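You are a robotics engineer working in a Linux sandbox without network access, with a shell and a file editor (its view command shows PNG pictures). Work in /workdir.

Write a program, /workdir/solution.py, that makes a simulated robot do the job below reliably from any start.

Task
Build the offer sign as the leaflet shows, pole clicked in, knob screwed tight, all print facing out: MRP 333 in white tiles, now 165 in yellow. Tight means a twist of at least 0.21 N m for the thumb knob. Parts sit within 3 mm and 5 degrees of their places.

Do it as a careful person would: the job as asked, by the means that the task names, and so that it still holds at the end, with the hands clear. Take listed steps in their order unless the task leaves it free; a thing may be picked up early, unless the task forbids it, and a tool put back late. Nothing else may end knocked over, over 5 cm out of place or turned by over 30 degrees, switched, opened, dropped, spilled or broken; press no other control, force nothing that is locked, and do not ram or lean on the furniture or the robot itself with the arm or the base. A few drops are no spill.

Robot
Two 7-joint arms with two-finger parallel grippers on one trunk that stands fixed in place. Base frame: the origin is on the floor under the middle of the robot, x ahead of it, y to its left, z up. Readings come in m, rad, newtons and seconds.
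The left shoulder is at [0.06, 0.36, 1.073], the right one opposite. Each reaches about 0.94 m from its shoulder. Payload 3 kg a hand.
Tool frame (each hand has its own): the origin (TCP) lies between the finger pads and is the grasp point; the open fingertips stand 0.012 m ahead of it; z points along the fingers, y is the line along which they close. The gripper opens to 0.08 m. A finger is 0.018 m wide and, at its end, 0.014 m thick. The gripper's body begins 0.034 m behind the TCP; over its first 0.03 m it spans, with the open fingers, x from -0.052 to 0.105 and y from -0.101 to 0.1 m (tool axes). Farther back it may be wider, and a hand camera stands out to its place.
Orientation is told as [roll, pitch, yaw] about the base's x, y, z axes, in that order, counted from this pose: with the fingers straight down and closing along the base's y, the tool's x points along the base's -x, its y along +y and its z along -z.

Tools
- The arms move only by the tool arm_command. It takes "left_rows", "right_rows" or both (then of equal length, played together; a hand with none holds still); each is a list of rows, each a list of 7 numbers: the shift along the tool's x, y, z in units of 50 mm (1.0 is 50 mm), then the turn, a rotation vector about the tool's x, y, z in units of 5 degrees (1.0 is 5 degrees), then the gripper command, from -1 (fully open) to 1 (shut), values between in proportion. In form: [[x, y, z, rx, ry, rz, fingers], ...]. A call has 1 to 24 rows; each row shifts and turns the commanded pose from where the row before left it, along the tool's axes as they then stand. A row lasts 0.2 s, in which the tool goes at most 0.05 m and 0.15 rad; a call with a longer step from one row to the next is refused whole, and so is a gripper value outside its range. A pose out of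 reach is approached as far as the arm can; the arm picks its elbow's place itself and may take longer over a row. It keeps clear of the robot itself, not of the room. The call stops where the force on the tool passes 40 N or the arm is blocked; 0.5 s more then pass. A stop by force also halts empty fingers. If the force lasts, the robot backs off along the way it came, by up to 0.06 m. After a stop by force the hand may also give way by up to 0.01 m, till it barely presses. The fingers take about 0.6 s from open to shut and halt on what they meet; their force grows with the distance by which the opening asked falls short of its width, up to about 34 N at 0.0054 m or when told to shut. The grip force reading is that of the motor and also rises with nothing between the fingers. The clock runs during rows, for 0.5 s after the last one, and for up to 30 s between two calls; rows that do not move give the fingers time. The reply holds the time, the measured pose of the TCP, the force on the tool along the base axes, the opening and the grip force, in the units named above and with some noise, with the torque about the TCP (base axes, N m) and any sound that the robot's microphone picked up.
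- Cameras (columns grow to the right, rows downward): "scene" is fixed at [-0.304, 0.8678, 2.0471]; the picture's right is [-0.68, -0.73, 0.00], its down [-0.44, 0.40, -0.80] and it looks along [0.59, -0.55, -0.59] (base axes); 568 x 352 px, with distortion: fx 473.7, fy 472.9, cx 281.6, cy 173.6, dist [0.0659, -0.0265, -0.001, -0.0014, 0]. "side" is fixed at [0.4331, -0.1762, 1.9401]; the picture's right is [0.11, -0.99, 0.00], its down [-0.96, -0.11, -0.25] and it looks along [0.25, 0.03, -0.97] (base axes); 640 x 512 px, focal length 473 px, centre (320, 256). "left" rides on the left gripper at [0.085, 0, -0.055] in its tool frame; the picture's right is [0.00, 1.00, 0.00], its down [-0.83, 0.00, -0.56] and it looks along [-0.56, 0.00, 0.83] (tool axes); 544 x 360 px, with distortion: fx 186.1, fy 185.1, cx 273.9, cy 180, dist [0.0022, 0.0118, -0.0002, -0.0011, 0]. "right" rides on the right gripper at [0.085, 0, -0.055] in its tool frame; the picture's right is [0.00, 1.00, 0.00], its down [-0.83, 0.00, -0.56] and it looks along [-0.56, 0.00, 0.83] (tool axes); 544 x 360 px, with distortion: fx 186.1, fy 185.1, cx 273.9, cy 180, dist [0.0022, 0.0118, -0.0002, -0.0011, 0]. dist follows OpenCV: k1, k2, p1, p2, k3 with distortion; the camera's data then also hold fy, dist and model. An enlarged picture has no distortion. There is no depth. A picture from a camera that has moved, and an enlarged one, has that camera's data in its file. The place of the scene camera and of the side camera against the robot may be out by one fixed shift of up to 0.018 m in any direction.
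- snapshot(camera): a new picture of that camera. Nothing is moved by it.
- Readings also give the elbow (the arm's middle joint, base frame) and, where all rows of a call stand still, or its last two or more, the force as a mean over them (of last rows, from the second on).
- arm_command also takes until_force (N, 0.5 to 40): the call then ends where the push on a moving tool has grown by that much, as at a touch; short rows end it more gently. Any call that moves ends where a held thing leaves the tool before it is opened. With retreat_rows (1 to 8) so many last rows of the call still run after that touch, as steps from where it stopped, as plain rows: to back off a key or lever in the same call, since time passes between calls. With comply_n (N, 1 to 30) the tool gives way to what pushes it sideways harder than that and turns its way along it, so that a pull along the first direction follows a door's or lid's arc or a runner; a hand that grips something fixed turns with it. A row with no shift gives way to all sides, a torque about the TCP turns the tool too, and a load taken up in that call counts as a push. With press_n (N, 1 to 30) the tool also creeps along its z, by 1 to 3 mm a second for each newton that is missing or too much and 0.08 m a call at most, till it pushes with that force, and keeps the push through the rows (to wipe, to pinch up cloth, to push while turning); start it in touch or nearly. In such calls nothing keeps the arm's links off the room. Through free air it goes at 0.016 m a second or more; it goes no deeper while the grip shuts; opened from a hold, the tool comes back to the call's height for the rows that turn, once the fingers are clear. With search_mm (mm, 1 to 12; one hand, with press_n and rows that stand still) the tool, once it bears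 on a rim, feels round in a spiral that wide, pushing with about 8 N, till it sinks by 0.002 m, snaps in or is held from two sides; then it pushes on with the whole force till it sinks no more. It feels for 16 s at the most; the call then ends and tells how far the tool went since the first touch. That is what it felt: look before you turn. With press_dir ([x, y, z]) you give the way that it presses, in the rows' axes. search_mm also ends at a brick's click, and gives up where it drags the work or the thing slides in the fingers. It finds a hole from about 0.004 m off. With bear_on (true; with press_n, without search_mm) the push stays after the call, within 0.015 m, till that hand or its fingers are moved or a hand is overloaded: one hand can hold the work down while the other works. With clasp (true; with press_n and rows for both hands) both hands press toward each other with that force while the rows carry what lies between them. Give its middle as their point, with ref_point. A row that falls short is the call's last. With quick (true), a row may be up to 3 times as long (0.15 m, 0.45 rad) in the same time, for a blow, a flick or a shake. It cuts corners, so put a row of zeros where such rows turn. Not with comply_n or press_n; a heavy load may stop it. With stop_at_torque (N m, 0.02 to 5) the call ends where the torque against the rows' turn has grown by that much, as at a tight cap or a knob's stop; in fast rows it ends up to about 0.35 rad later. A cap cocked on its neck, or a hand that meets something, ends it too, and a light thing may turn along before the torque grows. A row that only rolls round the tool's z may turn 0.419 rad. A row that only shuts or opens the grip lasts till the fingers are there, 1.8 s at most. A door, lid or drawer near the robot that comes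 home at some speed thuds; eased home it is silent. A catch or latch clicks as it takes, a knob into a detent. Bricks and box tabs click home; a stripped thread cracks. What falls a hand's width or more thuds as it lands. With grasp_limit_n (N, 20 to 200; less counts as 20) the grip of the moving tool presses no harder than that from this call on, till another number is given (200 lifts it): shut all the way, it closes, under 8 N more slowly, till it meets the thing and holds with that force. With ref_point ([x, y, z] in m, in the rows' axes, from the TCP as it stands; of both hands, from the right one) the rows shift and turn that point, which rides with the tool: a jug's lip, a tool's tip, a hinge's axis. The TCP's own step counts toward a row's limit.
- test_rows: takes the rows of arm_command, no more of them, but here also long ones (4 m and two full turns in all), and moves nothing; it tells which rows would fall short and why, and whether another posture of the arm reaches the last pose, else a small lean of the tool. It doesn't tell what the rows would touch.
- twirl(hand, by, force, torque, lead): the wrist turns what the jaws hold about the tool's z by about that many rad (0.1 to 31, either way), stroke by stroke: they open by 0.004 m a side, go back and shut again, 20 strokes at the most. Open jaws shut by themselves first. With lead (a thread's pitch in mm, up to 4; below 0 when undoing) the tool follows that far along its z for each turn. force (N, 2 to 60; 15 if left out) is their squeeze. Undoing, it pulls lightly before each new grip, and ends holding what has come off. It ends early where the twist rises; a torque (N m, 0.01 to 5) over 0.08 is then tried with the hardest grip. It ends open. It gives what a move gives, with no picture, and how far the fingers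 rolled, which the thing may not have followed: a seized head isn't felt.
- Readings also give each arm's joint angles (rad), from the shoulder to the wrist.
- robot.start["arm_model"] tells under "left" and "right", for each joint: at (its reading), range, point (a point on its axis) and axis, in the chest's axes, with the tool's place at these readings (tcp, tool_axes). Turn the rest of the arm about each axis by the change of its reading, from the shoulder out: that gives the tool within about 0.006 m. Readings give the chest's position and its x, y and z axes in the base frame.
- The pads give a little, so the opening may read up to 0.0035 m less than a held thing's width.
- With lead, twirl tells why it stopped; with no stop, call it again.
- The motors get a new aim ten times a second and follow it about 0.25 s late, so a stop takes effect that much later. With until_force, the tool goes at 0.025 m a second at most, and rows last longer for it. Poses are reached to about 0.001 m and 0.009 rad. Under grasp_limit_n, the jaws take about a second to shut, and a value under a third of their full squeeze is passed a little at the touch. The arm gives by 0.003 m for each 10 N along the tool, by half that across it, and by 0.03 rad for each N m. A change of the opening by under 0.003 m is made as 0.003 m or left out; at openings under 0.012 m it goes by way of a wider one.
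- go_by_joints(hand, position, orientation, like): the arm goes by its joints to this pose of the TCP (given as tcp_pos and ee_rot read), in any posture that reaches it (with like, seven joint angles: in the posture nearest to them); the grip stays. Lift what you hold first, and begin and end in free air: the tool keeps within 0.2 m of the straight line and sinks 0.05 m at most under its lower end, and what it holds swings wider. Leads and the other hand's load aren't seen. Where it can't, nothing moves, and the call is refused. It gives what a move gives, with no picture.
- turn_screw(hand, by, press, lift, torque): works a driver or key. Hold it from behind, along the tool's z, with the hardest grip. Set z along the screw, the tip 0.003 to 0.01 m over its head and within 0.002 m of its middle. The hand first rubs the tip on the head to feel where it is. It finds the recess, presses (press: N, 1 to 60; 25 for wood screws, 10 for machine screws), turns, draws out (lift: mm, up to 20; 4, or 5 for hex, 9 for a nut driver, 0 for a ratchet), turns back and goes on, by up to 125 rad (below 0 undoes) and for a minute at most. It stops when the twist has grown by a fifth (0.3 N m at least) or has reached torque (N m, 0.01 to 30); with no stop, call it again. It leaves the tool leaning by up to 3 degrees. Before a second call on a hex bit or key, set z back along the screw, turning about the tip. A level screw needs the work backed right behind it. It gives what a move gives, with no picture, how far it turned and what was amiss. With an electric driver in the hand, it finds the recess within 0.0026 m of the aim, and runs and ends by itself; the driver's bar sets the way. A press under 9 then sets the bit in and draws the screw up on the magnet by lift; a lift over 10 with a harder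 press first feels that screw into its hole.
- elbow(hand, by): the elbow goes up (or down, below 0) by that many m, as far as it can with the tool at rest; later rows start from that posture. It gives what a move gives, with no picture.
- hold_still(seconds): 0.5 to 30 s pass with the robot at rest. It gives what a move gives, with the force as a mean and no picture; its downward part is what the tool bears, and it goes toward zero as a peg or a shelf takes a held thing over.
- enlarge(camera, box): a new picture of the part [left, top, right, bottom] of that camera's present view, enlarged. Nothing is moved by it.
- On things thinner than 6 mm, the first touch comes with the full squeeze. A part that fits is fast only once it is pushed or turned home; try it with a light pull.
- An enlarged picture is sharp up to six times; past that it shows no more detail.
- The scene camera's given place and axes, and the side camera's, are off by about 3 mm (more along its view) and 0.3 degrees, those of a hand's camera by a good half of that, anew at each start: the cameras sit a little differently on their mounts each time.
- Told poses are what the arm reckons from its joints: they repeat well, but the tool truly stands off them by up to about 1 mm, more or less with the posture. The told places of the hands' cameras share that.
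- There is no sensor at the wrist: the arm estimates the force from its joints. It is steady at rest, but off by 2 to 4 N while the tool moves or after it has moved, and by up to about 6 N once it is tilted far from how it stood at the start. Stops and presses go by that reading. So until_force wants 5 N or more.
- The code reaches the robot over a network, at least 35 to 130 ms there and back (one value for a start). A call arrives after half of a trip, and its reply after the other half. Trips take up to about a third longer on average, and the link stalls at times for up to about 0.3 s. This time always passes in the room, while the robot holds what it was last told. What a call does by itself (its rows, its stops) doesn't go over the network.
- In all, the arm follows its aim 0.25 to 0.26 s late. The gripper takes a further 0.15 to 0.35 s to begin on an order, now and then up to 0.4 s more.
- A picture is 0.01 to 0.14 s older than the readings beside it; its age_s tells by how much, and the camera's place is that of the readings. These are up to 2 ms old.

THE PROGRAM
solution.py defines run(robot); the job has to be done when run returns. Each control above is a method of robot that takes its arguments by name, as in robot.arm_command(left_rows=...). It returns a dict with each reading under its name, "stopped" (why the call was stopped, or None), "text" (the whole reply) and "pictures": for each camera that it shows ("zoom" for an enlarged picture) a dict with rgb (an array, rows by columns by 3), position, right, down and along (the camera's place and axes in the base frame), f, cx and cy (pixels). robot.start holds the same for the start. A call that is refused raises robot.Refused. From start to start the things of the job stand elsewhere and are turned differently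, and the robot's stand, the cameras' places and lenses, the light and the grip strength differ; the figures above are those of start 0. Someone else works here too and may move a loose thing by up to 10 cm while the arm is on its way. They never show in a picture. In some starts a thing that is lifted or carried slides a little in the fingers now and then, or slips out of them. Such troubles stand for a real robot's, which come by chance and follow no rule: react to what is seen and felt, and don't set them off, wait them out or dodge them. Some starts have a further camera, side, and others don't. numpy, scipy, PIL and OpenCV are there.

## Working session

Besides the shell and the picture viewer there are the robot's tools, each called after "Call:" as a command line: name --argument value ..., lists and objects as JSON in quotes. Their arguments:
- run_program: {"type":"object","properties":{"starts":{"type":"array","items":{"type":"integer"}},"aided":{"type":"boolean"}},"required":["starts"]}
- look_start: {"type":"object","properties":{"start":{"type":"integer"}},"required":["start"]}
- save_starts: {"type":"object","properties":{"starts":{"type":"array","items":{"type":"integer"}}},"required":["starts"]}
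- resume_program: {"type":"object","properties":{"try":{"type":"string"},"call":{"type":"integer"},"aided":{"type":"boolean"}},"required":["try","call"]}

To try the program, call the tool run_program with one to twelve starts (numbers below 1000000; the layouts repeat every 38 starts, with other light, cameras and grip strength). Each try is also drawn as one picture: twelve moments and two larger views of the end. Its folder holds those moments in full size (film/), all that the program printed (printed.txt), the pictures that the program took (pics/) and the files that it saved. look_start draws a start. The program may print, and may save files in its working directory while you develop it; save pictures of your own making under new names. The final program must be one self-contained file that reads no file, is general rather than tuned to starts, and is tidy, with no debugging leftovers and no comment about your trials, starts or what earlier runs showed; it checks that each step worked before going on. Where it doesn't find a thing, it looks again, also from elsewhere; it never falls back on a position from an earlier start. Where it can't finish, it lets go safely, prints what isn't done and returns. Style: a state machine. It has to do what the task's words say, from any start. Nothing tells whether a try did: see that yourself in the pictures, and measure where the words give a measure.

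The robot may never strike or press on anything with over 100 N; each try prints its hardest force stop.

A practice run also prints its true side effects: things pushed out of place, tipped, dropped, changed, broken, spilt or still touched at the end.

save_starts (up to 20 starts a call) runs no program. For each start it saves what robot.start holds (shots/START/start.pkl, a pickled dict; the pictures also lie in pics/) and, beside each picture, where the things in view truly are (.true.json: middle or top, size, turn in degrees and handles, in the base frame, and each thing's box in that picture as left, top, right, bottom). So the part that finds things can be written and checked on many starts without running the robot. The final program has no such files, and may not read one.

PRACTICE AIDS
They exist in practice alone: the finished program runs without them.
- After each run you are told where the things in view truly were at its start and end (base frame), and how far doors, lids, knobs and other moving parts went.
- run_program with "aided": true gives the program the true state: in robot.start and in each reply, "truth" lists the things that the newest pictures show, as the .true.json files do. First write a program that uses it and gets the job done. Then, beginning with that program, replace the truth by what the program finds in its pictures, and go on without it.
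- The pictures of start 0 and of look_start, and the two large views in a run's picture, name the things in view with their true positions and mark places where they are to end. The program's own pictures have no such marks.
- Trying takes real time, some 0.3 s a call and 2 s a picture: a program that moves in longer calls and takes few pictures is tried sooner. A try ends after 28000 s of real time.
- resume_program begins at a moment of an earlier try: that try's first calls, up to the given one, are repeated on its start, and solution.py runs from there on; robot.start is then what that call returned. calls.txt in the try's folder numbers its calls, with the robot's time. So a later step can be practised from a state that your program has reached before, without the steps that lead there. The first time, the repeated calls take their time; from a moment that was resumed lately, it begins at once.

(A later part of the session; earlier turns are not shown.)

```bash
cd /workdir && cat src/40_vision.py
```

```text
# ---------------------------------------------------------------------------
# Vision: shapes are searched for in pictures and then fitted to their edges.
# ---------------------------------------------------------------------------

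class View:
    """An undistorted picture, its camera's pose, and the (shape, pose) pairs in the way."""

    BINS = 8

    def __init__(self, rgb, camera, focal, centre, blockers=(), white=(1.0, 1.0, 1.0)):
        self.rgb, self.camera, self.focal = rgb, camera, focal
        self.centre = np.array(centre, float) - 0.5
        self.eye, self.blockers, self.white = camera[:3, 3], list(blockers), np.array(white, np.float32)
        self._maps = {}

    def project(self, points):
        local = (points - self.eye) @ self.camera[:3, :3]
        depth = np.maximum(local[..., 2], 1e-3)
        return self.centre + self.focal * local[..., :2] / depth[..., None], depth

    def inside(self, pixels, border=3):
        height, width = self.rgb.shape[:2]
        return ((pixels > border) & (pixels < (width - 1 - border, height - 1 - border))).all(axis=-1)

    def sees(self, points, blockers=(), border=3):
        seen = self.inside(self.project(points)[0], border)
        for shape, pose in [*blockers, *self.blockers]:
            if seen.any():
                seen[seen] = ~shape.hides(pose, self.eye, points[seen])
        return seen

    def edge_normals(self, points, tangents):
        """Unit normals of edges in the picture, and how little the edges are foreshortened."""
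        pixels, depth = self.project(points)
        along = (self.project(points + 1e-4 * tangents)[0] - pixels) * (depth / self.focal / 1e-4)[:, None]
        return unit(along[:, ::-1] * (1, -1)), np.minimum(np.linalg.norm(along, axis=1), 1.0)

    @staticmethod
    def sample(image, pixels):
        flat = np.clip(pixels, -9, 9999).astype(np.float32).reshape(-1, pixels.shape[-2], 2)
        values = cv2.remap(image, flat, None, cv2.INTER_LINEAR, borderValue=0)
        return values.reshape(pixels.shape[:-1] + image.shape[2:])

    @cached_property
    def gradients(self):
        """Gradients of the colour planes along x and y, in units of the picture's grain."""
        smooth = cv2.GaussianBlur(np.sqrt(self.rgb.astype(np.float32) + 4), (0, 0), 0.9)
        pair = [cv2.Scharr(smooth, -1, 1, 0), cv2.Scharr(smooth, -1, 0, 1)]
        grain = max(float(np.percentile(np.linalg.norm(pair[0], axis=2), 40)), 0.3)
        return [part / grain for part in pair]

    def edge_map(self, tolerance):
        """For each edge direction: how well an edge within so many pixels shows."""
        tolerance = max(1, int(round(tolerance)))
        if tolerance not in self._maps:
            grad_x, grad_y = self.gradients
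            angles = np.arange(self.BINS) * math.pi / self.BINS
            across = [np.linalg.norm(grad_x * math.cos(a) + grad_y * math.sin(a), axis=2) for a in angles]
            disc = cv2.getStructuringElement(cv2.MORPH_ELLIPSE, (tolerance // 2 * 2 + 1,) * 2)
            layers = []
            for index, angle in enumerate(angles):
                layer = np.maximum(across[index] - across[index - self.BINS // 2], 0)
                layer = cv2.filter2D(layer, -1, streak(angle + math.pi / 2, 4))
                layer = cv2.dilate(layer ** 2 / (layer ** 2 + 4), disc)
                layers.append(cv2.GaussianBlur(layer, (0, 0), 0.4 * tolerance + 0.3))
            layers = np.array(layers)
            self._maps[tolerance] = layers - 0.8 * layers.mean(axis=0)
        return self._maps[tolerance]

    def colour_map(self, colour):
        if colour not in self._maps:
            self._maps[colour] = colour_likeness(cv2.GaussianBlur(self.rgb, (0, 0), 1.3) / self.white, colour)
        return self._maps[colour]

    def edge_offsets(self, pixels, normals, reach):
        """Edges found across each model point: their offsets in pixels and their strengths."""
        steps = np.arange(-reach - 1, reach + 2)
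        tangents = normals[:, ::-1] * (1, -1)
        spots = pixels[:, None] + steps[None, :, None] * normals[:, None]
        grad_x, grad_y = (sum(self.sample(part, spots + k * tangents[:, None]) for k in (-3, -1.5, 0, 1.5, 3)) / 5
                          for part in self.gradients)
        across = np.linalg.norm(grad_x * normals[:, :1, None] + grad_y * normals[:, 1:, None], axis=2)
        along = np.linalg.norm(grad_x * tangents[:, :1, None] + grad_y * tangents[:, 1:, None], axis=2)
        before, here, after = across[:, :-2], across[:, 1:-1], across[:, 2:]
        peaks = (here > before) & (here >= after) & (here > 1.5) & (here > 2 * along[:, 1:-1])
        offsets = steps[1:-1] + 0.5 * (after - before) / np.maximum(2 * here - before - after, 1e-6)
        return np.where(peaks, offsets, 0.0), np.where(peaks, (here - 1) / (here + 2.5), 0.0)


def streak(angle, half):
    """A filter that averages along a direction."""
    x, y = np.meshgrid(*[np.arange(-half, half + 1.0)] * 2)
    along, across = x * math.cos(angle) + y * math.sin(angle), y * math.cos(angle) - x * math.sin(angle)
    kernel = np.exp(-across ** 2 / 0.6 - along ** 2 / half ** 2)
    return (kernel / kernel.sum()).astype(np.float32)


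def ramp(values, low, high):
    return np.clip((values - low) / (high - low), 0, 1).astype(np.float32)


def colour_likeness(image, colour):
    """From 0 to 1: how much each pixel has one of the parts' colours."""
    red, green, blue = np.moveaxis(np.log(image.astype(np.float32) + 6), -1, 0)
    light = (red + green + blue) / 3
    plain = ramp(np.maximum(abs(red - green), abs(blue - green)), 0.30, 0.18)
    if colour == "yellow":
        return ramp(np.minimum(red, green) - blue, 0.35, 0.6) * ramp(red - green, 0.45, 0.3) * ramp(red, 4.0, 4.4)
    if colour == "red":
        return ramp(red - np.maximum(green, blue), 0.3, 0.55)
    if colour == "purple":
        return ramp(blue - green, 0.28, 0.45) * ramp(red - green, 0.02, 0.12)
    if colour == "green":
        return ramp(green - red, 0.14, 0.24) * ramp(blue - green, 0.13, 0.06) * ramp(blue - green, -0.25, -0.15)
    if colour == "light":
        return plain * ramp(light, 4.35, 4.6)
    return ramp(light, 4.3, 4.05) * ramp(blue - red, 0.22, 0.12) * ramp(green - red, 0.16, 0.1)


Match = namedtuple("Match", "pose score")
CELL = 0.08


def search(shape, guesses, views, span, step, others=(), keep=4):
    """Tries each guess at all level shifts up to span; gives the best distinct matches."""
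    ticks = np.arange(-round(span / step), round(span / step) + 1) * step
    shifts = np.array([(x, y, 0.0) for x, y in product(ticks, ticks)])
    some = thinned(np.arange(len(shape.points)), 300)
    matches = []
    for guess in guesses:
        blockers = [(shape, guess), *others]
        sums, weight = np.zeros(len(shifts)), 0.0
        for view in views:
            pixel, depth = view.project(carry(guess, shape.middle))
            if view.inside(pixel, -0.5 * view.focal * shape.size / depth):
                points, tangents = (table[some] for table in shape.outline(guess, view.eye))
                chosen = thinned(np.flatnonzero(view.sees(points, blockers, -99)), 120)
                normals, weights = view.edge_normals(points[chosen], tangents[chosen])
                bins = np.round(np.arctan2(normals[:, 1], normals[:, 0]) / math.pi * View.BINS).astype(int) % View.BINS
                column, row, inside = _lookup(view, points[chosen], shifts)
                sums += (view.edge_map(min(step * view.focal / depth, 12))[bins, row, column] * inside) @ weights
                weight += inside @ weights
        scores = sums / np.maximum(weight, 25) * (0.2 + 0.8 * colour_share(shape, guess, views, others, shifts))
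        matches.append(Match(nudged(guess, shifts[np.argmax(scores)]), float(scores.max())))
    distinct = []
    for match in sorted(matches, key=lambda m: -m.score):
        if len(distinct) < keep and all(
                distance(match.pose, m.pose) > 3 * step or angle_between(match.pose, m.pose) > 25 * DEG for m in distinct):
            distinct.append(match)
    return distinct


def colour_share(shape, pose, views, others=(), shifts=np.zeros((1, 3))):
    """For each shift of the pose: the share of the shape's skin that shows in its colours."""
    sums, counts = np.zeros((2, len(shifts)))
    for view, (colour, skin) in product(views, shape.skin.items()):
        skin = carry(pose, skin[thinned(np.arange(len(skin)), 80)])
        column, row, inside = _lookup(view, skin[view.sees(skin, [(shape, pose), *others], -99)], shifts)
        sums += (view.colour_map(colour)[row, column] * inside).sum(axis=1)
        counts += inside.sum(axis=1)
    return (sums + 1) / (counts + 1)


def find(shape, rests, spots, views, others=(), levels=(TABLE_TOP,)):
    """Looks for a shape round the spots, in each of its ways to rest and on each level."""
    step = min(shape.size / 6, 12 * MM)
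    cube = np.array(list(product(*[np.linspace(-CELL / 2, CELL / 2, 9)] * 2, (-shape.size / 4, 0, shape.size / 4))))
    guesses = []
    for spot in spots:
        place = shift(*spot, np.mean(levels))
        cloud = carry(place @ rests[0], shape.middle) + cube
        if not shape.skin or any(
                view.sample(view.colour_map(colour), view.project(cloud)[0])[view.sees(cloud, others)].sum() > 1
                for view, colour in product(views, shape.skin)):
            guesses += [place @ rest for rest in rests]
    best = Match(None, 0.0)
    for rough in search(shape, guesses, views, CELL / 2, step, others, keep=4):
        turns = [nudged(rough.pose, (0, 0, level - np.mean(levels)), (0, 0, angle * DEG))
                 for level in levels for angle in (range(-9, 10, 3) if len(rests) > 1 else (0,))]
        for fine in search(shape, turns, views, 2 * step, step / 4, others, keep=2):
            match = fit(shape, fine.pose, views, freedoms(move=(4, 4, 0), rotation=(0, 0, 2)), others, tries=4)
            best = max(best, match, key=lambda m: m.score)
    return best


def thinned(indices, most):
    return indices if len(indices) <= most else indices[np.linspace(0, len(indices) - 1, most).astype(int)]


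def _lookup(view, points, shifts):
    pixels = np.rint(view.project(points[None] + shifts[:, None])[0])
    inside = view.inside(pixels, 0)
    pixels = np.where(inside[..., None], pixels, 0).astype(int)
    return pixels[..., 0], pixels[..., 1], inside


class EdgeSet:
    """The edges that pictures show near a shape at a pose, and how a small move would meet them."""

    def __init__(self, shape, pose, views, reach, others=(), pivot=None):
        self.pivot = carry(pose, shape.middle) if pivot is None else pivot
        rows = [self._gather(shape, pose, view, reach, others) for view in views]
        rows = [row for row in rows if row]
        self.count = sum(len(row[0]) for row in rows)
        if rows:
            self.rates, self.offsets, self.strengths, self.weights, self.pixel = (
                np.concatenate(column) for column in zip(*rows))

    def _gather(self, shape, pose, view, reach, others):
        points, tangents = shape.outline(pose, view.eye)
        seen = view.sees(points, [(shape, pose), *others])
        if not seen.any():
            return None
        points, tangents = points[seen], tangents[seen]
        pixels, depth = view.project(points)
        normals, weights = view.edge_normals(points, tangents)
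        pixel = depth / view.focal
        rates = np.stack([np.sum((view.project(points + 1e-5 * axis)[0] - pixels) * normals, axis=1)
                          for axis in np.eye(3)], axis=1) * pixel[:, None] / 1e-5
        offsets, strengths = view.edge_offsets(pixels, normals, int(np.clip(reach / np.median(pixel), 3, 45)))
        strongest = np.argsort(-strengths, axis=1)[:, :7]
        offsets, strengths = (np.take_along_axis(table, strongest, axis=1) for table in (offsets, strengths))
        rates = np.hstack([rates, np.cross(points - self.pivot, rates)])
        return rates, offsets * pixel[:, None], strengths, weights, pixel

    def likeness(self, moves, blur):
        """For each move and model point, how near and strong its edges are."""
        misses = self.offsets[None] - (moves @ self.rates.T)[:, :, None]
        spread = blur ** 2 + (0.6 * self.pixel[:, None]) ** 2
        return self.strengths * np.exp(-misses ** 2 / (2 * spread)), misses

    def score(self, moves, blur):
        return self.likeness(moves, blur)[0].max(axis=2) @ self.weights / self.weights.sum()

    def settle(self, move, freedom, blurs, drift):
        """Least squares on the nearest edges.  A move is freedom @ (numbers of about 1)."""
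        for blur in blurs:
            likeness, misses = (table[0] for table in self.likeness((freedom @ move)[None], blur))
            best = likeness.argmax(axis=1)[:, None]
            miss = np.take_along_axis(misses, best, axis=1)[:, 0]
            weight = np.take_along_axis(likeness, best, axis=1)[:, 0] * self.weights
            weight = weight / (4 * (max(blur / 2, 0.25 * MM) ** 2 + (0.6 * self.pixel) ** 2))
            rates = self.rates @ freedom
            normal = rates.T @ (rates * weight[:, None]) + np.eye(len(move))
            move = move + np.linalg.solve(normal, rates.T @ (weight * miss) - move - drift)
        return move


def freedoms(axes=np.eye(4), move=(0, 0, 0), rotation=(0, 0, 0)):
    """The moves that a fit may make: so many mm along, and degrees about, the given axes."""
    table = np.zeros((6, 6))
    table[:3, :3] = axes[:3, :3] * np.array(move) * MM
    table[3:, 3:] = axes[:3, :3] * np.array(rotation) * DEG
    return table[:, np.abs(table).sum(axis=0) > 0]


def fit(shape, pose, views, freedom, others=(), pivot=None, tries=10):
    """Fits a pose to the pictures' edges.  The score tells how well the edges and colours show."""
    pivot = shape.middle if pivot is None else invert(pose)[:3] @ np.append(pivot, 1)
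    reach = np.abs(freedom[:3]).sum(axis=1).max() + shape.size * np.abs(freedom[3:]).sum(axis=1).max()
    drift = np.zeros(freedom.shape[1])
    for stage, reach in enumerate((float(np.clip(reach, 2 * MM, 12 * MM)), 2 * MM, 1.2 * MM)):
        edges = EdgeSet(shape, pose, views, reach, others, carry(pose, pivot))
        if edges.count < 8:
            return Match(pose, 0.0)
        if stage == 0:
            starts = np.random.default_rng(0).uniform(-1, 1, (300, len(drift)))
            starts[0] = 0
            ranking = np.concatenate([edges.score(chunk @ freedom.T, reach / 6) for chunk in np.split(starts, 6)])
            blurs = np.geomspace(max(reach / 5, 0.6 * MM), 0.3 * MM, 7)
            moves = np.array([edges.settle(starts[index], freedom, blurs, drift)
                              for index in (0, *np.argsort(-ranking)[:tries])])
            move = moves[np.argmax(edges.score(moves @ freedom.T, 0.35 * MM) - 0.004 * (moves ** 2).sum(axis=1))]
        else:
            move = edges.settle(0 * drift, freedom, np.array([0.7, 0.5, 0.4, 0.3]) * MM, drift)
        drift += move
        step = freedom @ move
        pose = shift(*(edges.pivot + step[:3])) @ turn(step[3:]) @ shift(*-edges.pivot) @ pose
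    colour = colour_share(shape, pose, views, others)[0]
    return Match(pose, float(edges.score(step[None], 0.45 * MM)[0] * (0.5 + 0.5 * colour)))
```

```bash
cd /workdir && cat src/50_arm.py src/60_world.py src/65_grips.py
```

```text
# ---------------------------------------------------------------------------
# The arms: reach, motion, grip and the hands' cameras.
# ---------------------------------------------------------------------------

class Setback(Exception):
    """A step did not go as it should."""


DOWN = np.diag([-1.0, 1.0, -1.0, 1.0])
FULL_OPENING = 0.08
STIFFNESS = 2000.0
SIGHT = 20 * DEG
WRIST_LENGTH, WRIST_OFFSET, UPPER_ARM, FOREARM = 0.207, 0.088, 0.3266, 0.3928
TWIST_MIDDLE, TWIST_RANGE = 45 * DEG, 155 * DEG


def camera_pose(picture):
    pose = shift(*picture["position"])
    pose[:3, :3] = Rotation.from_matrix(np.c_[picture["right"], picture["down"], picture["along"]]).as_matrix()
    return pose


def swing_of(pose):
    """Rotation vector that swings the fingers from straight down to where they point."""
    return unit(np.cross(-EZ, pose[:3, 2])) * math.acos(min(1.0, max(-1.0, -pose[2, 2])))


class Arm:
    def __init__(self, robot, side):
        start = robot.start
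        self.robot, self.side = robot, side
        self.handedness = 1 if side == "left" else -1
        self.shoulder = np.array(start["chest position"]) + np.array(start["arm_model"][side]["point"][0])
        self.heard = []
        self.read(start)
        self.aim, self.opening = self.pose, FULL_OPENING
        picture = start["pictures"][side]
        self.told_mount = self.mount = invert(self.pose) @ camera_pose(picture)
        self.focal, self.centre = picture["f"], np.array([picture["cx"], picture["cy"]])
        self.picture_size = np.array(picture["rgb"].shape[1::-1])
        self.white = (1.0, 1.0, 1.0)
        self.rest = shift(0.38, self.handedness * 0.5, 1.16) @ DOWN

    def read(self, reply):
        side = self.side
        self.pose = shift(*reply[side + "_tcp_pos"]) @ DOWN
        self.pose[:3, :3] = Rotation.from_euler("xyz", reply[side + "_ee_rot"]).as_matrix() @ DOWN[:3, :3]
        self.gap, self.force = reply[side + "_finger_gap"], np.array(reply[side + "_wrist_force"])
        self.heard += [line for line in reply.get("text", "").splitlines() if line.startswith("heard")]
        return reply

    def call(self, control, **arguments):
        try:
            return getattr(self.robot, control)(**arguments)
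        except self.robot.Refused as refusal:
            raise Setback(f"{control} was refused: {refusal}") from None

    # Reach

    def wrist(self, pose):
        """The wrist's two joints: the one on the tool's axis, and the one that the forearm holds."""
        roll = carry(pose, (0, 0, -WRIST_LENGTH))
        out = roll - self.shoulder
        return roll, roll - WRIST_OFFSET * unit(out - pose[:3, 2] * (out @ pose[:3, 2]))

    def spare_reach(self, pose):
        return UPPER_ARM + FOREARM - float(np.linalg.norm(self.wrist(pose)[1] - self.shoulder))

    def bearing(self, pose):
        out = carry(pose, (0, 0, -WRIST_LENGTH)) - self.shoulder
        return math.atan2(out[1], out[0])

    def twist(self, pose):
        """How far the last joint stands from the middle of its range."""
        upright = turn(-swing_of(pose)) @ pose @ DOWN
        yaw = math.atan2(upright[1, 0], upright[0, 0])
        return wrapped(yaw - self.bearing(pose) + self.handedness * TWIST_MIDDLE)

    def reaches(self, pose, spare=0.012):
        return self.spare_reach(pose) > spare and abs(self.twist(pose)) < TWIST_RANGE

    def within_reach(self, pose, spare=0.02):
        """The pose, drawn level toward the shoulder as far as need be."""
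        inward = unit((self.shoulder - pose[:3, 3]) * (1, 1, 0))
        for _ in range(6):
            pose = nudged(pose, inward * max(spare - self.spare_reach(pose), 0))
        return pose

    def forearm(self, pose):
        """Points on the middle line of the wrist and the forearm."""
        roll, bend = self.wrist(pose)
        span = min(float(np.linalg.norm(bend - self.shoulder)), UPPER_ARM + FOREARM - 1e-4)
        out = unit(bend - self.shoulder)
        along = (UPPER_ARM ** 2 - FOREARM ** 2 + span ** 2) / (2 * span)
        elbow = self.shoulder + out * along + unit(EZ - out * out[2]) * math.sqrt(max(UPPER_ARM ** 2 - along ** 2, 0))
        return np.array([roll, *(bend + (elbow - bend) * share for share in (0, 0.2, 0.4, 0.6))])

    # Motion

    def turning(self, start, end):
        """A bound on the angle that the tool turns through on its way."""
        yaws = [self.twist(pose) + self.bearing(pose) for pose in (start, end)]
        swing = float(np.linalg.norm(swing_of(end) - swing_of(start)))
        return swing + abs(yaws[1] - yaws[0]) + 0.3 * abs(self.bearing(end) - self.bearing(start))

    def path(self, start, end, shares):
        """Poses on the straight way; the tool turns the way round that its last joint allows."""
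        swings, twists = (swing_of(start), swing_of(end)), (self.twist(start), self.twist(end))
        poses = []
        for share in shares:
            pose = shift(*start[:3, 3] + (end[:3, 3] - start[:3, 3]) * share)
            pose = pose @ turn(swings[0] + (swings[1] - swings[0]) * share)
            twist = twists[0] + (twists[1] - twists[0]) * share
            poses.append(pose @ turn(EZ, twist - self.twist(pose @ DOWN)) @ DOWN)
        return poses

    def follow(self, poses, **options):
        """Runs through the poses, one in each row, and gives the last reply."""
        grip = 1 - 2 * self.opening / FULL_OPENING
        for first in range(0, len(poses), 24):
            batch = poses[first:first + 24]
            steps = [invert(start) @ end for start, end in zip([self.aim, *batch], batch)]
            rows = [[*step[:3, 3] / 0.05, *rotation_between(np.eye(4), step) / (5 * DEG), grip] for step in steps]
            reply = self.read(self.call("arm_command", **{self.side + "_rows": np.array(rows).tolist()}, **options))
            self.aim = batch[-1]
            if reply["stopped"] or distance(self.aim, self.pose) > 2 * MM or angle_between(self.aim, self.pose) > DEG:
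                self.aim = self.pose
            if reply["stopped"]:
                break
        return reply

    def move(self, *goals, stride=0.04, **options):
        """Goes by straight lines from goal to goal, easing in and out."""
        poses = []
        for start, end in zip((self.aim, *goals), goals):
            rows = max(distance(start, end) / stride, self.turning(start, end) / 0.125)
            speeds = np.ones(math.ceil(rows + 1e-9))
            if rows > 1.5 and stride > 0.01:
                speeds = np.r_[0.5, np.ones(math.ceil(rows - 1)), 0.5]
            poses += self.path(start, end, np.cumsum(speeds) / speeds.sum())
        return self.follow(poses, **options)

    def go(self, *goals, **options):
        """A move through free air; it has to arrive."""
        for way in (goals, goals[-1:]):
            reply = self.move(*way, **options)
            if reply["stopped"]:
                raise Setback(f"the {self.side} arm was stopped: {reply['stopped']}")
            if distance(self.pose, goals[-1]) < 4 * MM and angle_between(self.pose, goals[-1]) < 2.5 * DEG:
                return
        raise Setback(f"the {self.side} arm fell short")

    def creep(self, move, force=None, stride=0.004, **options):
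        """Shifts the tool slowly.  With a force it stops at a touch; gives whether it did."""
        rows = math.ceil(np.linalg.norm(move) / stride + 1e-9)
        poses = [nudged(self.aim, np.array(move) * (row + 1) / rows) for row in range(rows)]
        return bool(self.follow(poses, **({"until_force": force} if force else {}), **options)["stopped"])

    def settle(self, goal, point=(0, 0, 0), within=0.35 * MM):
        """Trims the pose until the point, given in tool axes, is where the goal puts it."""
        for _ in range(5):
            rotation = rotation_between(self.pose, goal)
            askew = np.linalg.norm(rotation) > 0.6 * DEG
            if not askew and np.linalg.norm(carry(goal, point) - carry(self.pose, point)) < within:
                break
            rotation = rotation * askew
            miss = carry(goal, point) - carry(nudged(self.pose, rotation=rotation), point)
            self.go(nudged(self.aim, miss, rotation), stride=0.008)

    def press(self, force, rows=4, **options):
        """Presses straight down with so many newtons, then eases off.  Gives the press's reply."""
        direction = (self.pose[:3, :3].T @ -EZ).tolist()
        reply = self.follow([self.aim] * rows, press_n=force, press_dir=direction, **options)
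        self.ease()
        return reply

    def ease(self):
        """Takes back the push that the tool bears down with."""
        for _ in range(3):
            if self.force[2] < 5:
                break
            self.follow([raised(self.aim, self.force[2] / STIFFNESS)])
        self.aim = self.pose

    def set_opening(self, opening):
        if opening != self.opening:
            self.opening = opening
            self.follow([self.aim])

    def twirl(self, angle, squeeze, torque):
        """Screws in what is between the fingers and ends open.  Gives whether the torque was reached."""
        reply = self.read(self.call("twirl", hand=self.side, by=angle, force=squeeze, torque=torque, lead=THREAD_PITCH))
        self.aim, self.opening = self.pose, self.gap
        return "rose to the torque" in (reply["stopped"] or "")

    # Camera

    def camera(self, pose=None):
        return (self.pose if pose is None else pose) @ self.mount

    def picture(self, left, top, right, bottom):
        """An enlarged View of a part of the camera's picture."""
        box = [int(round(value)) for value in (left, top, right, bottom)]
        picture = self.call("enlarge", camera=self.side, box=box)["pictures"]["zoom"]
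        self.pose = camera_pose(picture) @ invert(self.told_mount)
        blockers = [(finger_shape(round(self.gap / MM)), self.pose)]
        return View(picture["rgb"], self.camera(), picture["f"], (picture["cx"], picture["cy"]), blockers, self.white)

    def viewpoint(self, target, span, slant, yaw):
        """The pose from which the camera, slanted from the upright, has the target so far ahead."""
        pose = turn(EZ, yaw) @ turn(EY, SIGHT - slant) @ DOWN
        return nudged(pose, target - carry(pose, self.mount[:3, 3] + span * np.array([-math.sin(SIGHT), 0, math.cos(SIGHT)])))

    def look_at(self, points, margin=6 * MM, most=6.0):
        """The closest View that shows the points."""
        local = carry(invert(self.camera()), points)
        depth = np.maximum(local[:, 2:], 0.02)
        pixels, margin = self.centre + self.focal * local[:, :2] / depth, self.focal * margin / depth
        low = np.clip((pixels - margin).min(axis=0), 0, self.picture_size)
        high = np.clip((pixels + margin).max(axis=0), 0, self.picture_size)
        half = self.picture_size / 2 * max(((high - low) / self.picture_size).max(), 1 / most)
        middle = np.clip((low + high) / 2, half, self.picture_size - half)
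        return self.picture(*(middle - half), *(middle + half))

    def calibrate(self):
        """Finds how the camera truly sits on the hand, and its white, from the look of the fingers."""
        marks = finger_marks(self.gap)
        views = [self.look_at(carry(self.pose, half), 9 * MM) for half in np.split(marks.points, 2)]
        for view in views:
            view.blockers = []
        camera = views[0].camera
        match = fit(marks, self.pose, views, freedoms(camera, (3, 3, 5), (0.3, 0.3, 0.3)), pivot=camera[:3, 3], tries=20)
        if match.score < 0.6:
            return False
        self.mount = invert(match.pose) @ camera
        backs = [[(8.8 * MM, side * (self.gap / 2 + 12 * MM), z * MM) for z in range(-3, 7)] for side in (-1, 1)]
        white = np.median([view.sample(view.rgb, view.project(carry(match.pose, back))[0])
                           for view, back in zip(views, backs)], axis=(0, 1))
        self.white = np.maximum(white, 40) / 190
        return True


# ---------------------------------------------------------------------------
# The world as it is believed to be, and free ways through it.
# ---------------------------------------------------------------------------

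SAFE_GAP, FOREARM_RADIUS = 14 * MM, 0.066


class Thing:
    """Something that stands on its own, sits in a base, or is held by an arm."""

    def __init__(self, name, shape):
        self.name, self.shape = name, shape
        self.base = self.offset = self.digit = None

    @property
    def pose(self):
        return self.offset if self.base is None else self.base.pose @ self.offset

    @property
    def body(self):
        return self.shape, self.pose

    @property
    def corners(self):
        return carry(self.pose, self.shape.corners)

    @property
    def middle(self):
        return carry(self.pose, self.shape.middle)

    def put(self, pose, base=None):
        self.base, self.offset = base, pose if base is None else invert(base.pose) @ pose


class World:
    def __init__(self):
        self.station, self.rack = Thing("station", STATION), Thing("tile rack", RACK)
        self.holder, self.foot = Thing("parts holder", HOLDER), Thing("foot", FOOT)
        self.pole, self.frame, self.knob = Thing("pole", POLE), Thing("frame", FRAME), Thing("knob", KNOB)
        self.plate, self.disc = Thing("name plate", PLATE), Thing("disc", DISC)
        self.tiles = [Thing("white tile", WHITE_TILE) for _ in RACK_WHITE]
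        self.tiles += [Thing("yellow tile", YELLOW_TILE) for _ in RACK_YELLOW]
        self.things = [self.station, self.rack, self.holder, self.foot, self.pole, self.frame, self.knob,
                       self.plate, self.disc, *self.tiles]

    def bodies(self, *but):
        return [thing.body for thing in self.things if thing.offset is not None and thing not in but]

    def load_of(self, arm):
        return next((thing for thing in self.things if thing.base is arm), None)

    def room(self, arm, pose, opening, *but):
        """The least clearance of the arm and its load at a pose, up to the safe gap."""
        load = self.load_of(arm)
        obstacles = self.bodies(load, *but)
        own = [(finger_shape(round(opening / MM)), pose), (HAND, pose)]
        own += [(load.shape, pose @ load.offset)] if load and load not in but else []
        forearm = arm.forearm(pose)
        least = min([shape.nearest(place, forearm, SAFE_GAP + FOREARM_RADIUS) - FOREARM_RADIUS
                     for shape, place in obstacles], default=SAFE_GAP)
        return clearance(own, obstacles, least)

    def route(self, arm, goal):
        """The poses by which the arm gets to the goal without touching anything."""
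        start, opening = arm.aim, max(arm.opening, arm.gap)
        ends = [(pose, self.room(arm, pose, opening) - 2 * MM) for pose in (start, goal)]

        def free(pose):
            need = min(SAFE_GAP - 2 * MM, *(room + 0.2 * distance(pose, end) for end, room in ends))
            return self.room(arm, pose, opening) >= need

        for vias in detours(arm, start, goal):
            poses = []
            for first, second in zip([start, *vias], [*vias, goal]):
                count = math.ceil((distance(first, second) + 0.13 * arm.turning(first, second)) / 0.016 + 1e-9)
                poses += arm.path(first, second, (np.arange(count) + 1) / count)
            least_spare = min(0.006, arm.spare_reach(start), arm.spare_reach(goal)) - MM
            if all(arm.spare_reach(pose) > least_spare for pose in poses) and all(
                    free(pose) for first in (2, 0, 1, 3) for pose in poses[first::4]):
                return [*vias, goal]
        raise Setback(f"the {arm.side} arm has no free way")


def detours(arm, start, goal):
    """Ways from start to goal, the plainest first."""
    yield []
    top = max(start[2, 3], goal[2, 3])
    for back, rise in product((0.0, 0.07, 0.15), (0.0, 0.04, 0.08, 0.13, 0.19)):
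        ends = [arm.within_reach(nudged(pose, (-back, 0, top + rise - pose[2, 3]))) for pose in (start, goal)]
        yield [via for via, end in zip(ends, (start, goal)) if distance(via, end) > 4 * MM]
        if rise and distance(*ends) + 0.13 * arm.turning(*ends) > 0.15:
            halfway = arm.path(*ends, [0.5])[0]
            yield [ends[0], arm.within_reach(nudged(halfway, (-0.12, 0, 0.03))), ends[1]]
    chance = np.random.default_rng(0)
    for _ in range(60):
        yield [arm.within_reach(nudged(pose, chance.uniform((-0.16, -0.1, 0), (0.02, 0.1, 0.2)))) for pose in (start, goal)]


# ---------------------------------------------------------------------------
# Grips, and the choice of an arm and a grip for moving a part.
# ---------------------------------------------------------------------------

# pose: the tool in the part's axes.  short: how far above its seat the part has to be let go.
Grip = namedtuple("Grip", "pose width opening short cost")


def grip(point, spin, lean, width, opening, short=0.0, cost=0.0):
    """With spin 0 the fingers close along the part's x, and the camera and the lean are to its front."""
    pose = at(point) @ turn(EZ, spin * DEG) @ turn(EX, lean * DEG) @ turn(EZ, math.pi / 2) @ DOWN
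    return Grip(pose, width * MM, opening * MM, short * MM, cost + abs(lean) / 100)


def edge_grips(width, height, opening):
    """A tile in a row is held by the upper ends of its sides, so that the fingers clear its neighbours."""
    grips = []
    for lean in (28, 21, 35, 42, 49):
        sine, cosine = math.sin(lean * DEG), math.cos(lean * DEG)
        tip = max(5.5 * sine + 12 * cosine, 8.9 * sine + 9.3 * cosine)
        point = (0, 2.5 - 12 * sine, height - 8 + tip)
        grips.append(grip(point, 0, lean, width - 1, opening, 9.0, (abs(lean - 28) - lean) / 100))
    return grips


def face_grips(point, back=0.0, cost=0.0):
    """A card is pinched by its faces, with the TCP drawn back from the point along the fingers."""
    grips = [grip(point, spin, lean, 3.5, 16, cost=cost + abs(point[0]) / 100)
             for spin in (90, 270) for lean in range(-45, 46, 9)]
    return [each._replace(pose=each.pose @ at((0, 0, -back))) for each in grips]


GRIPS = {
    FOOT: [grip((0, 0, 40), spin, lean, 25.5, 50) for spin in (0, 90, 270) for lean in range(-30, 31, 10)],
    POLE: [grip((0, 0, 158), spin, lean, 16, 40, cost=0.05 * bool(spin))
           for spin in (0, 90, 180, 270) for lean in range(-40, 41, 10)],
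    FRAME: [grip((0, 0, 110), 180, lean, 23.7, 46) for lean in (-17, -9, 0, 10, 20)]
           + [grip((0, 0, 110), 0, lean, 23.7, 46, cost=0.6) for lean in (17, 9, 0, -10, -20)],
    KNOB: [grip((0, 0, 18), spin, lean, 27.2, 48, 7.0) for spin in range(0, 360, 30) for lean in range(-40, 41, 10)],
    YELLOW_TILE: edge_grips(40, 61, 43.2) + face_grips((0, 0, 58), cost=0.5),
    WHITE_TILE: edge_grips(30, 43, 38) + face_grips((0, 0, 42), cost=0.5),
    PLATE: face_grips((0, 0, 42)) + face_grips((25, 0, 42)) + face_grips((-25, 0, 42)),
    DISC: face_grips((0, 0, 55), back=16),
}
Plan = namedtuple("Plan", "cost arm grip goal")


def strain(arm, poses):
    """How near the arm comes to its limits in these poses; infinite if it cannot take one."""
    spare, twist = min(map(arm.spare_reach, poses)), max(abs(arm.twist(pose)) for pose in poses)
    if spare < LEAST_SPARE or twist > TWIST_RANGE:
        return math.inf
    return 12 * max(0.04 - spare, 0) + max(twist - TWIST_RANGE + 0.3, 0)


def options(arms, grips, start, goals, entry):
    """The plans within reach for taking a part from its start to one of the goals, the easiest first."""
    plans = []
    for arm, each in product(arms, grips):
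        taking = strain(arm, [raised(start, rise) @ each.pose for rise in (0, 0.03)])
        for goal in goals if taking < math.inf else ():
            leaving = strain(arm, [raised(goal, rise) @ each.pose for rise in (0, entry + 0.012)])
            if leaving < math.inf:
                plans.append(Plan(each.cost + taking + leaving + 0.05 * angle_between(start, goal), arm, each, goal))
    return sorted(plans, key=lambda plan: plan.cost)


def choose_plan(world, arms, part, start, goals, entry):
    """The easiest plan for which the hand has room at both ends, or None."""
    for plan in options(arms, GRIPS[part.shape], start, goals, entry):
        each = plan.grip
        ends = [(start, each.opening), (raised(plan.goal, each.short), each.width + RELEASE)]
        if all(world.room(plan.arm, raised(pose, rise) @ each.pose, opening, part) > 0.4 * MM
               for rise in (0, 0.012, 0.025) for pose, opening in ends):
            return plan
    return None


LEAST_SPARE, RELEASE = 8 * MM, 8 * MM
```

```bash
cd /workdir && cat dev/core.py dev/truthworld.py dev/plan38.py dev/why.py dev/dbg.py dev/survey11.py build.py tab.py
```

```text
# loads the src modules into one namespace for offline work
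import glob,json,pickle,os
from PIL import Image,ImageDraw
for _f in sorted(glob.glob('/workdir/src/*.py')):
    exec(compile(open(_f).read(),_f,'exec'),globals())
np.set_printoptions(precision=2,suppress=True,linewidth=160)
def cam_of(c):
    T=np.eye(4); T[:3,:3]=Rotation.from_matrix(np.array([c['right'],c['down'],c['along']]).T).as_matrix(); T[:3,3]=c['position']; return T
def loadv(path,C=np.eye(4),**kw):
    path=path.replace('.png','');c=json.load(open(path+'.json'))
    return View(np.array(Image.open(path+'.png').convert('RGB')),cam_of(c)@C,c['f'],(c['cx'],c['cy']),**kw)
def overlay(view,items,k=2,gain=1.0):
    im=cv2.resize(np.clip(view.rgb*float(gain),0,255).astype(np.uint8),None,fx=k,fy=k,interpolation=cv2.INTER_CUBIC)
    for shape,pose in items:
        p,t=shape.outline(pose,view.eye); s=view.sees(p,items)
        for u in view.project(p[s])[0]:
            cv2.circle(im,tuple(int(round(((x+0.5)*k-0.5)*16)) for x in u),int(8*k),(255,60,255),-1,cv2.LINE_AA,4)
    return im
def tool_of(r,h):
    T=np.eye(4); T[:3,:3]=Rotation.from_euler('xyz',r[h+'_ee_rot']).as_matrix()@np.diag([-1.,1,-1]); T[:3,3]=r[h+'_tcp_pos']; return T
def mount_of(start,h):
    d=pickle.load(open(f'/workdir/shots/{start}/start.pkl','rb'))
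    return invert(tool_of(d,h))@cam_of(d['pictures'][h])
def rectify(view,pose,axis,level,us,vs,k=8,gain=1.0,grid=10):
    """picture of the plane coordinate[axis]=level of the pose; us,vs ranges in mm; second axis points up"""
    U,V=np.meshgrid(np.arange(us[0],us[1],1/k),np.arange(vs[1],vs[0],-1/k))
    p=np.insert(np.stack([U,V],-1),axis,level,axis=2)*MM
    px=view.project(carry(pose,p))[0].astype(np.float32)
    im=cv2.remap(np.clip(view.rgb*float(gain),0,255).astype(np.uint8),px,None,cv2.INTER_CUBIC)
    if grid:
        for u in range(int(math.ceil(us[0]/grid))*grid,int(us[1]),grid):
            for v in range(int(math.ceil(vs[0]/grid))*grid,int(vs[1]),grid): cv2.circle(im,(int((u-us[0])*k),int((vs[1]-v)*k)),1,(255,0,255),-1)
            cv2.putText(im,str(u),(int((u-us[0])*k)-8,10),0,.35,(255,255,0))
        for v in range(int(math.ceil(vs[0]/grid))*grid,int(vs[1]),grid): cv2.putText(im,str(v),(0,int((vs[1]-v)*k)+3),0,.35,(255,255,0))
    return im
def use(name):
    exec(compile(open(f'/workdir/dev/{name}.py').read().split('\nif __name__')[0],name,'exec'),globals())
import sys,pickle,json,glob; sys.path.insert(0,'/workdir')
exec(open('/workdir/dev/core.py').read())
exec(open('/workdir/dev/dbg.py').read())
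def all_truth(s):
    T={}
    for f in glob.glob(f'/workdir/shots/{s}/**/*.true.json',recursive=True):
        d=json.load(open(f)); d=d if isinstance(d,list) else d.get('things',d)
        for t in d: T[(t['name'],str(t['centre']))]=t
    return list(T.values())
class FakeRobot:
    def __init__(s,n): s.start=pickle.load(open(f'/workdir/shots/{n}/start.pkl','rb'))
exec(open('/workdir/dev/core.py').read()); use('survey11')
def world_of(s):
    P=true_poses(s); w=World(); w.station.put(P['rack']); w.rack.put(P['rack']); w.holder.put(P['holder']@shift(0,0,.0005))
    for n,t in (('sign foot',w.foot),('sign pole',w.pole),('sign frame',w.frame),('thumb knob',w.knob),('name plate',w.plate),('offer disc',w.disc)):
        if n in P: t.put(P[n])
    for t,pl,d in zip(w.tiles,RACK_WHITE+RACK_YELLOW,'3832357186'): t.put(P['rack']@at(pl),w.rack); t.digit=d
    return w
def desc(p):
    if p is None: return '  --NONE-- '
    z=p.grip.pose[:3,2]; return '%s%3.0f/%.1f%s'%(p.arm.side[0].upper(),math.degrees(math.acos(-z[2])),p.cost,'e' if p.grip.short>.008 else ' ')
if __name__=='__main__':
  for s in map(int,sys.argv[1:]):
    t0=time.time(); w=world_of(s); r=FakeRobot(s); arms=[Arm(r,'left'),Arm(r,'right')]
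    d=0
    while max(a.spare_reach(shift(w.foot.pose[0,3]-d,w.foot.pose[1,3],1.087)@DOWN) for a in arms)<0.014: d+=.002
    out=['%2d d%2.0f'%(s,d/MM)]
    if d:
        g=nudged(w.foot.pose,(-d,0,0)); out.append(desc(choose_plan(w,arms,w.foot,w.foot.pose,[g],0))); w.foot.put(g); out.append('c%.0f'%(clearance([w.foot.body],w.bodies(w.foot,w.station),.05)/MM))
    else: out.append(' '*13)
    T=w.tiles
    for part,base,place,entry in [(w.pole,w.foot,POLE_IN_FOOT,36),(w.frame,w.pole,FRAME_ON_POLE,57.2),(w.knob,w.pole,KNOB_ON_POLE,7.6)]+[(T[i],w.frame,pl,15.5) for i,pl in zip((7,9,5,0,2,4),YELLOW_SLOTS+WHITE_SLOTS)]+[(w.plate,w.frame,PLATE_SLOT,15.5),(w.disc,w.frame,DISC_SLOT,15.5)]:
        g=base.pose@at(place); goals=[g@turn(EZ,k*30*DEG) for k in range(12)] if part is w.knob else [g]
        if part.offset is None: out.append('?'); continue
        p=choose_plan(w,arms,part,part.pose,goals,entry*MM)
        if p is None and part in T:
            for pl in (RACK_YELLOW[2:3] if part.shape is YELLOW_TILE else RACK_WHITE[0:3:2]):
                m=w.rack.pose@at(pl); a=choose_plan(w,arms,part,part.pose,[m],.0155); b=choose_plan(w,arms,part,m,goals,.0155)
                if a and b: p=b; out.append('>'); break
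        out.append(desc(p)); part.put(g,base)
    print(' '.join(out),'%.0fs'%(time.time()-t0),flush=True)
exec(open('/workdir/dev/core.py').read()); use('plan38')
def blockers(w,arm,pose,op,part):
    o=[]
    for t in w.things:
        if t is part or t.offset is None: continue
        for n,S in (('f',finger_shape(round(op/MM))),('h',HAND)):
            c=clearance([(S,pose)],[t.body],.01)
            if c<.0004: o.append('%s:%s%.0f'%(t.name,n,c/MM))
        c=t.shape.nearest(t.pose,arm.forearm(pose),.1)-FOREARM_RADIUS
        if c<.0004: o.append('%s:arm%.0f'%(t.name,c/MM))
    return ','.join(o)
def why(s,d,name,n=8):
    w=world_of(s); r=FakeRobot(s); arms=[Arm(r,'left'),Arm(r,'right')]; w.foot.put(nudged(w.foot.pose,(-d*MM,0,0)))
    for part,base,place,entry in [(w.pole,w.foot,POLE_IN_FOOT,36),(w.frame,w.pole,FRAME_ON_POLE,57.2),(w.knob,w.pole,KNOB_ON_POLE,7.6),(w.plate,w.frame,PLATE_SLOT,15.5)]:
        g=base.pose@at(place); goals=[g@turn(EZ,k*30*DEG) for k in range(12)] if part is w.knob else [g]
        if part.name==name:
            print(s,name,ps(part.pose),'->',ps(g)); seen=set()
            for p in options(arms,GRIPS[part.shape],part.pose,goals,entry*MM):
                if id(p.grip) in seen: continue
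                seen.add(id(p.grip)); T=part.pose@p.grip.pose
                print('  ',desc(p),'cam',T[:3,0].round(1),'z',T[:3,2].round(1),'| take',blockers(w,p.arm,T,p.grip.opening,part),'| leave',blockers(w,p.arm,raised(p.goal,p.grip.short)@p.grip.pose,p.grip.width+RELEASE,part))
                if len(seen)>=n: break
            return
        part.put(g,base)
if __name__=='__main__':
    why(0,50,'knob'); why(16,30,'knob',5); why(20,60,'knob',5); why(11,0,'frame'); why(33,88,'frame'); why(25,30,'name plate'); why(3,84,'name plate')
from PIL import Image
np.set_printoptions(precision=2,suppress=True,linewidth=200)
_n=[0]
def snap(name,views,items,gain=1.5):
    ims=[]
    for view in views:
        im=np.clip(view.rgb*float(gain),0,255).astype(np.uint8).copy()
        for shape,pose in items:
            p,t=shape.outline(pose,view.eye); s=view.sees(p,items)
            for u in view.project(p[s])[0]: cv2.circle(im,(int(round(u[0]*16)),int(round(u[1]*16))),10,(255,60,255),-1,cv2.LINE_AA,4)
        ims.append(cv2.resize(im,(544,358)) if im.shape[:2]!=(358,544) else im)
    _n[0]+=1; Image.fromarray(np.hstack(ims)).save(f'o{_n[0]:03d}_{name.replace(" ","_")}.jpg',quality=90)
def ps(T): return '[%.1f %.1f %.1f] h%.1f t%.1f'%(*T[:3,3]/MM,heading_of(T)/DEG,tilt_of(T)/DEG)
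def tail(r):
    return ' | '.join(l for l in r['text'].split('\n') if not any(l.startswith(k) for k in('left_','right_','chest','right joints','left joints')))
SHAPES={'sign foot':FOOT,'sign frame':FRAME,'sign pole':POLE,'thumb knob':KNOB,'name plate':PLATE,'offer disc':DISC}
def tpose(t):
    S=SHAPES.get(t['name']) or (WHITE_TILE if 'white' in t['name'] else YELLOW_TILE)
    return standing(t['centre'],(t['yaw']+90)*DEG)@shift(*-S.middle)
def truths(robot,*names):
    T=robot.snapshot(camera='side')['truth']+robot.snapshot(camera='scene')['truth']
    for n in names:
        print('   true',n,[(ps(tpose(x)),x['tilt']) for x in {str(t['centre']):t for t in T if t['name']==n}.values()])
    return T
def resumed(robot,start):
    import pickle
    s=pickle.load(open(f'/workdir/shots/{start}/start.pkl','rb'))
    now=robot.hold_still(seconds=0.5); robot.start=s
    arms=Arm(robot,'left'),Arm(robot,'right')
    for a in arms: a.read(now); a.aim=a.pose; a.opening=a.gap
    return arms
def G(point,spin=0,lean=0): return at(point)@turn(EZ,spin*DEG)@turn(EX,lean*DEG)@turn(EZ,math.pi/2)@DOWN
def seen(arm,name,shape,pose,F,others=(),zs=None):
    pts=shape.corners if zs is None else shape.points[(shape.points[:,2]>zs[0]*MM)&(shape.points[:,2]<zs[1]*MM)]
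    v=arm.look_at(carry(pose,pts)); m=fit(shape,pose,[v],F,others); print(name,ps(pose),'->',ps(m.pose),round(m.score,2)); snap(name,[v],[(shape,m.pose),*others]); return m.pose
exec(open('/workdir/dev/truthworld.py').read())
import time,tab
class Replay(FakeRobot):
    def __init__(s,n,files): super().__init__(n); s.files=list(files)
    def enlarge(s,camera,box):
        p=s.files.pop(0); c=json.load(open(p+'.json')); c['rgb']=np.array(Image.open(p+'.png').convert('RGB')); return {'pictures':{'zoom':c}}
def views_of(s):
    out={}
    for h,fing,sur in (('left',(5,6),(2,3,4)),('right',(10,11),(7,8,9))):
        r=Replay(s,[f'/workdir/runs/011_start{s}/pics/{n:03d}_zoom' for n in (fing[0],)+fing+sur]); a=Arm(r,h); a.picture(0,0,1,1)
        a.calibrate(); out[h]=[a.picture(0,0,1,1) for n in sur]
    return out
def true_poses(s):
    T=tab.truth(s); N={t['name']:t for t in T}; P={n:tpose(N[n]) for n in SHAPES if n in N}
    t=N['yellow number one tile']['centre']; P['rack']=standing((t[0]-0.028,t[1],TABLE_TOP),0); P['holder']=P['name plate']@invert(at(HOLDER_PLATE)); return P
def err(a,b): d=invert(b)@a; return '%5.1f %5.1f %5.1f %4.0f'%(*d[:3,3]/MM,math.atan2(d[1,0],d[0,0])/DEG)
def rests(z,hs): return [standing((0,0,z),h*DEG) for h in hs]
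def grid(xs,ys,c=0.08): return list(product(np.arange(xs[0],xs[1]+c/2,c),np.arange(ys[0],ys[1]+c/2,c)))
if __name__=='__main__':
  for s in map(int,sys.argv[1:]):
    V=views_of(s); P=true_poses(s); t0=time.time()
    views=V['left'][1:]+V['right'][:1]
    def rep(n,ms,key):
        global t0
        print(s,n,' | '.join('%s %.2f'%(err(m.pose,P[key]),m.score) for m in ms[:3]),'%.1fs'%(time.time()-t0)); t0=time.time(); return ms[0].pose
    rack=rep('rack  ',find(FULL_RACK,rests(TABLE_TOP,(-12,0,12)),grid((.5,.85),(0,.55)),V['left'][1:]),'rack')
    O=[(STATION,rack),(FULL_RACK,rack)]
    sp=[carry(rack,(X,Y,0))[:2] for X,Y in grid((.2,.9),(-.06,.26))]
    holder=rep('holder',find(FULL_HOLDER,rests(TABLE_TOP,(-12,0,12)),sp,V['right'][1:],O),'holder'); O.append((FULL_HOLDER,holder))
    foot=rep('foot  ',find(FOOT,[r@shift(0,.042,0) for r in rests(TABLE_TOP,range(0,360,15))],sp,V['left'][1:]+V['right'][1:],O),'sign foot'); O.append((FOOT,foot))
    frame=rep('frame ',find(FRAME,[r@shift(0,.031,0) for r in rests(.88,range(0,360,15))],sp,V['right'],O),'sign frame')
import sys,glob
extra=sys.argv[1:]
text=''.join(open(f).read() for f in sorted(glob.glob('/workdir/src/*.py')))+''.join('\n\n'+open(f).read() for f in extra)
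compile(text,'solution.py','exec'); open('/workdir/solution.py','w').write(text); print(len(text.split('\n')),'lines')
import json,glob,pickle,os
def truth(s):
    T={}
    for f in glob.glob(f'shots/{s}/pics/*.true.json'):
        for t in json.load(open(f))['things']:
            T[(t['name'],tuple(t.get('centre',t.get('top',[0]))))]=t
    return list(T.values())
if __name__=='__main__':
  for s in range(38):
    if not os.path.exists(f'shots/{s}'): continue
    d=pickle.load(open(f'shots/{s}/start.pkl','rb'))
    T=truth(s)
    print('START',s,len(d['pictures']),d['chest position'][2],end=' ')
    o=[];o2=[]
    for t in sorted(T,key=lambda t:(('tile' in t['name']),t['name'][:5] if 'tile' in t['name'] else t['name'],t.get('centre',[0,0])[1])):
        if 'size' not in t: o2.append(str(t)); continue
        if 'tile' in t['name'] and 'holder' not in t['name']: o.append(t['name'][0]+t['name'].split()[2][:3]+'%.3f,%.3f,%d'%(*t['centre'][:2],t['yaw']))
        else: o2.append('%s %.3f,%.3f,%.3f y%d'%(t['name'].split()[-1],*t['centre'],t['yaw'])+(str(t['size']) if 'holder' in t['name'] else ''))
    print('; '.join(o2))
    print('      ',' '.join(o))
```

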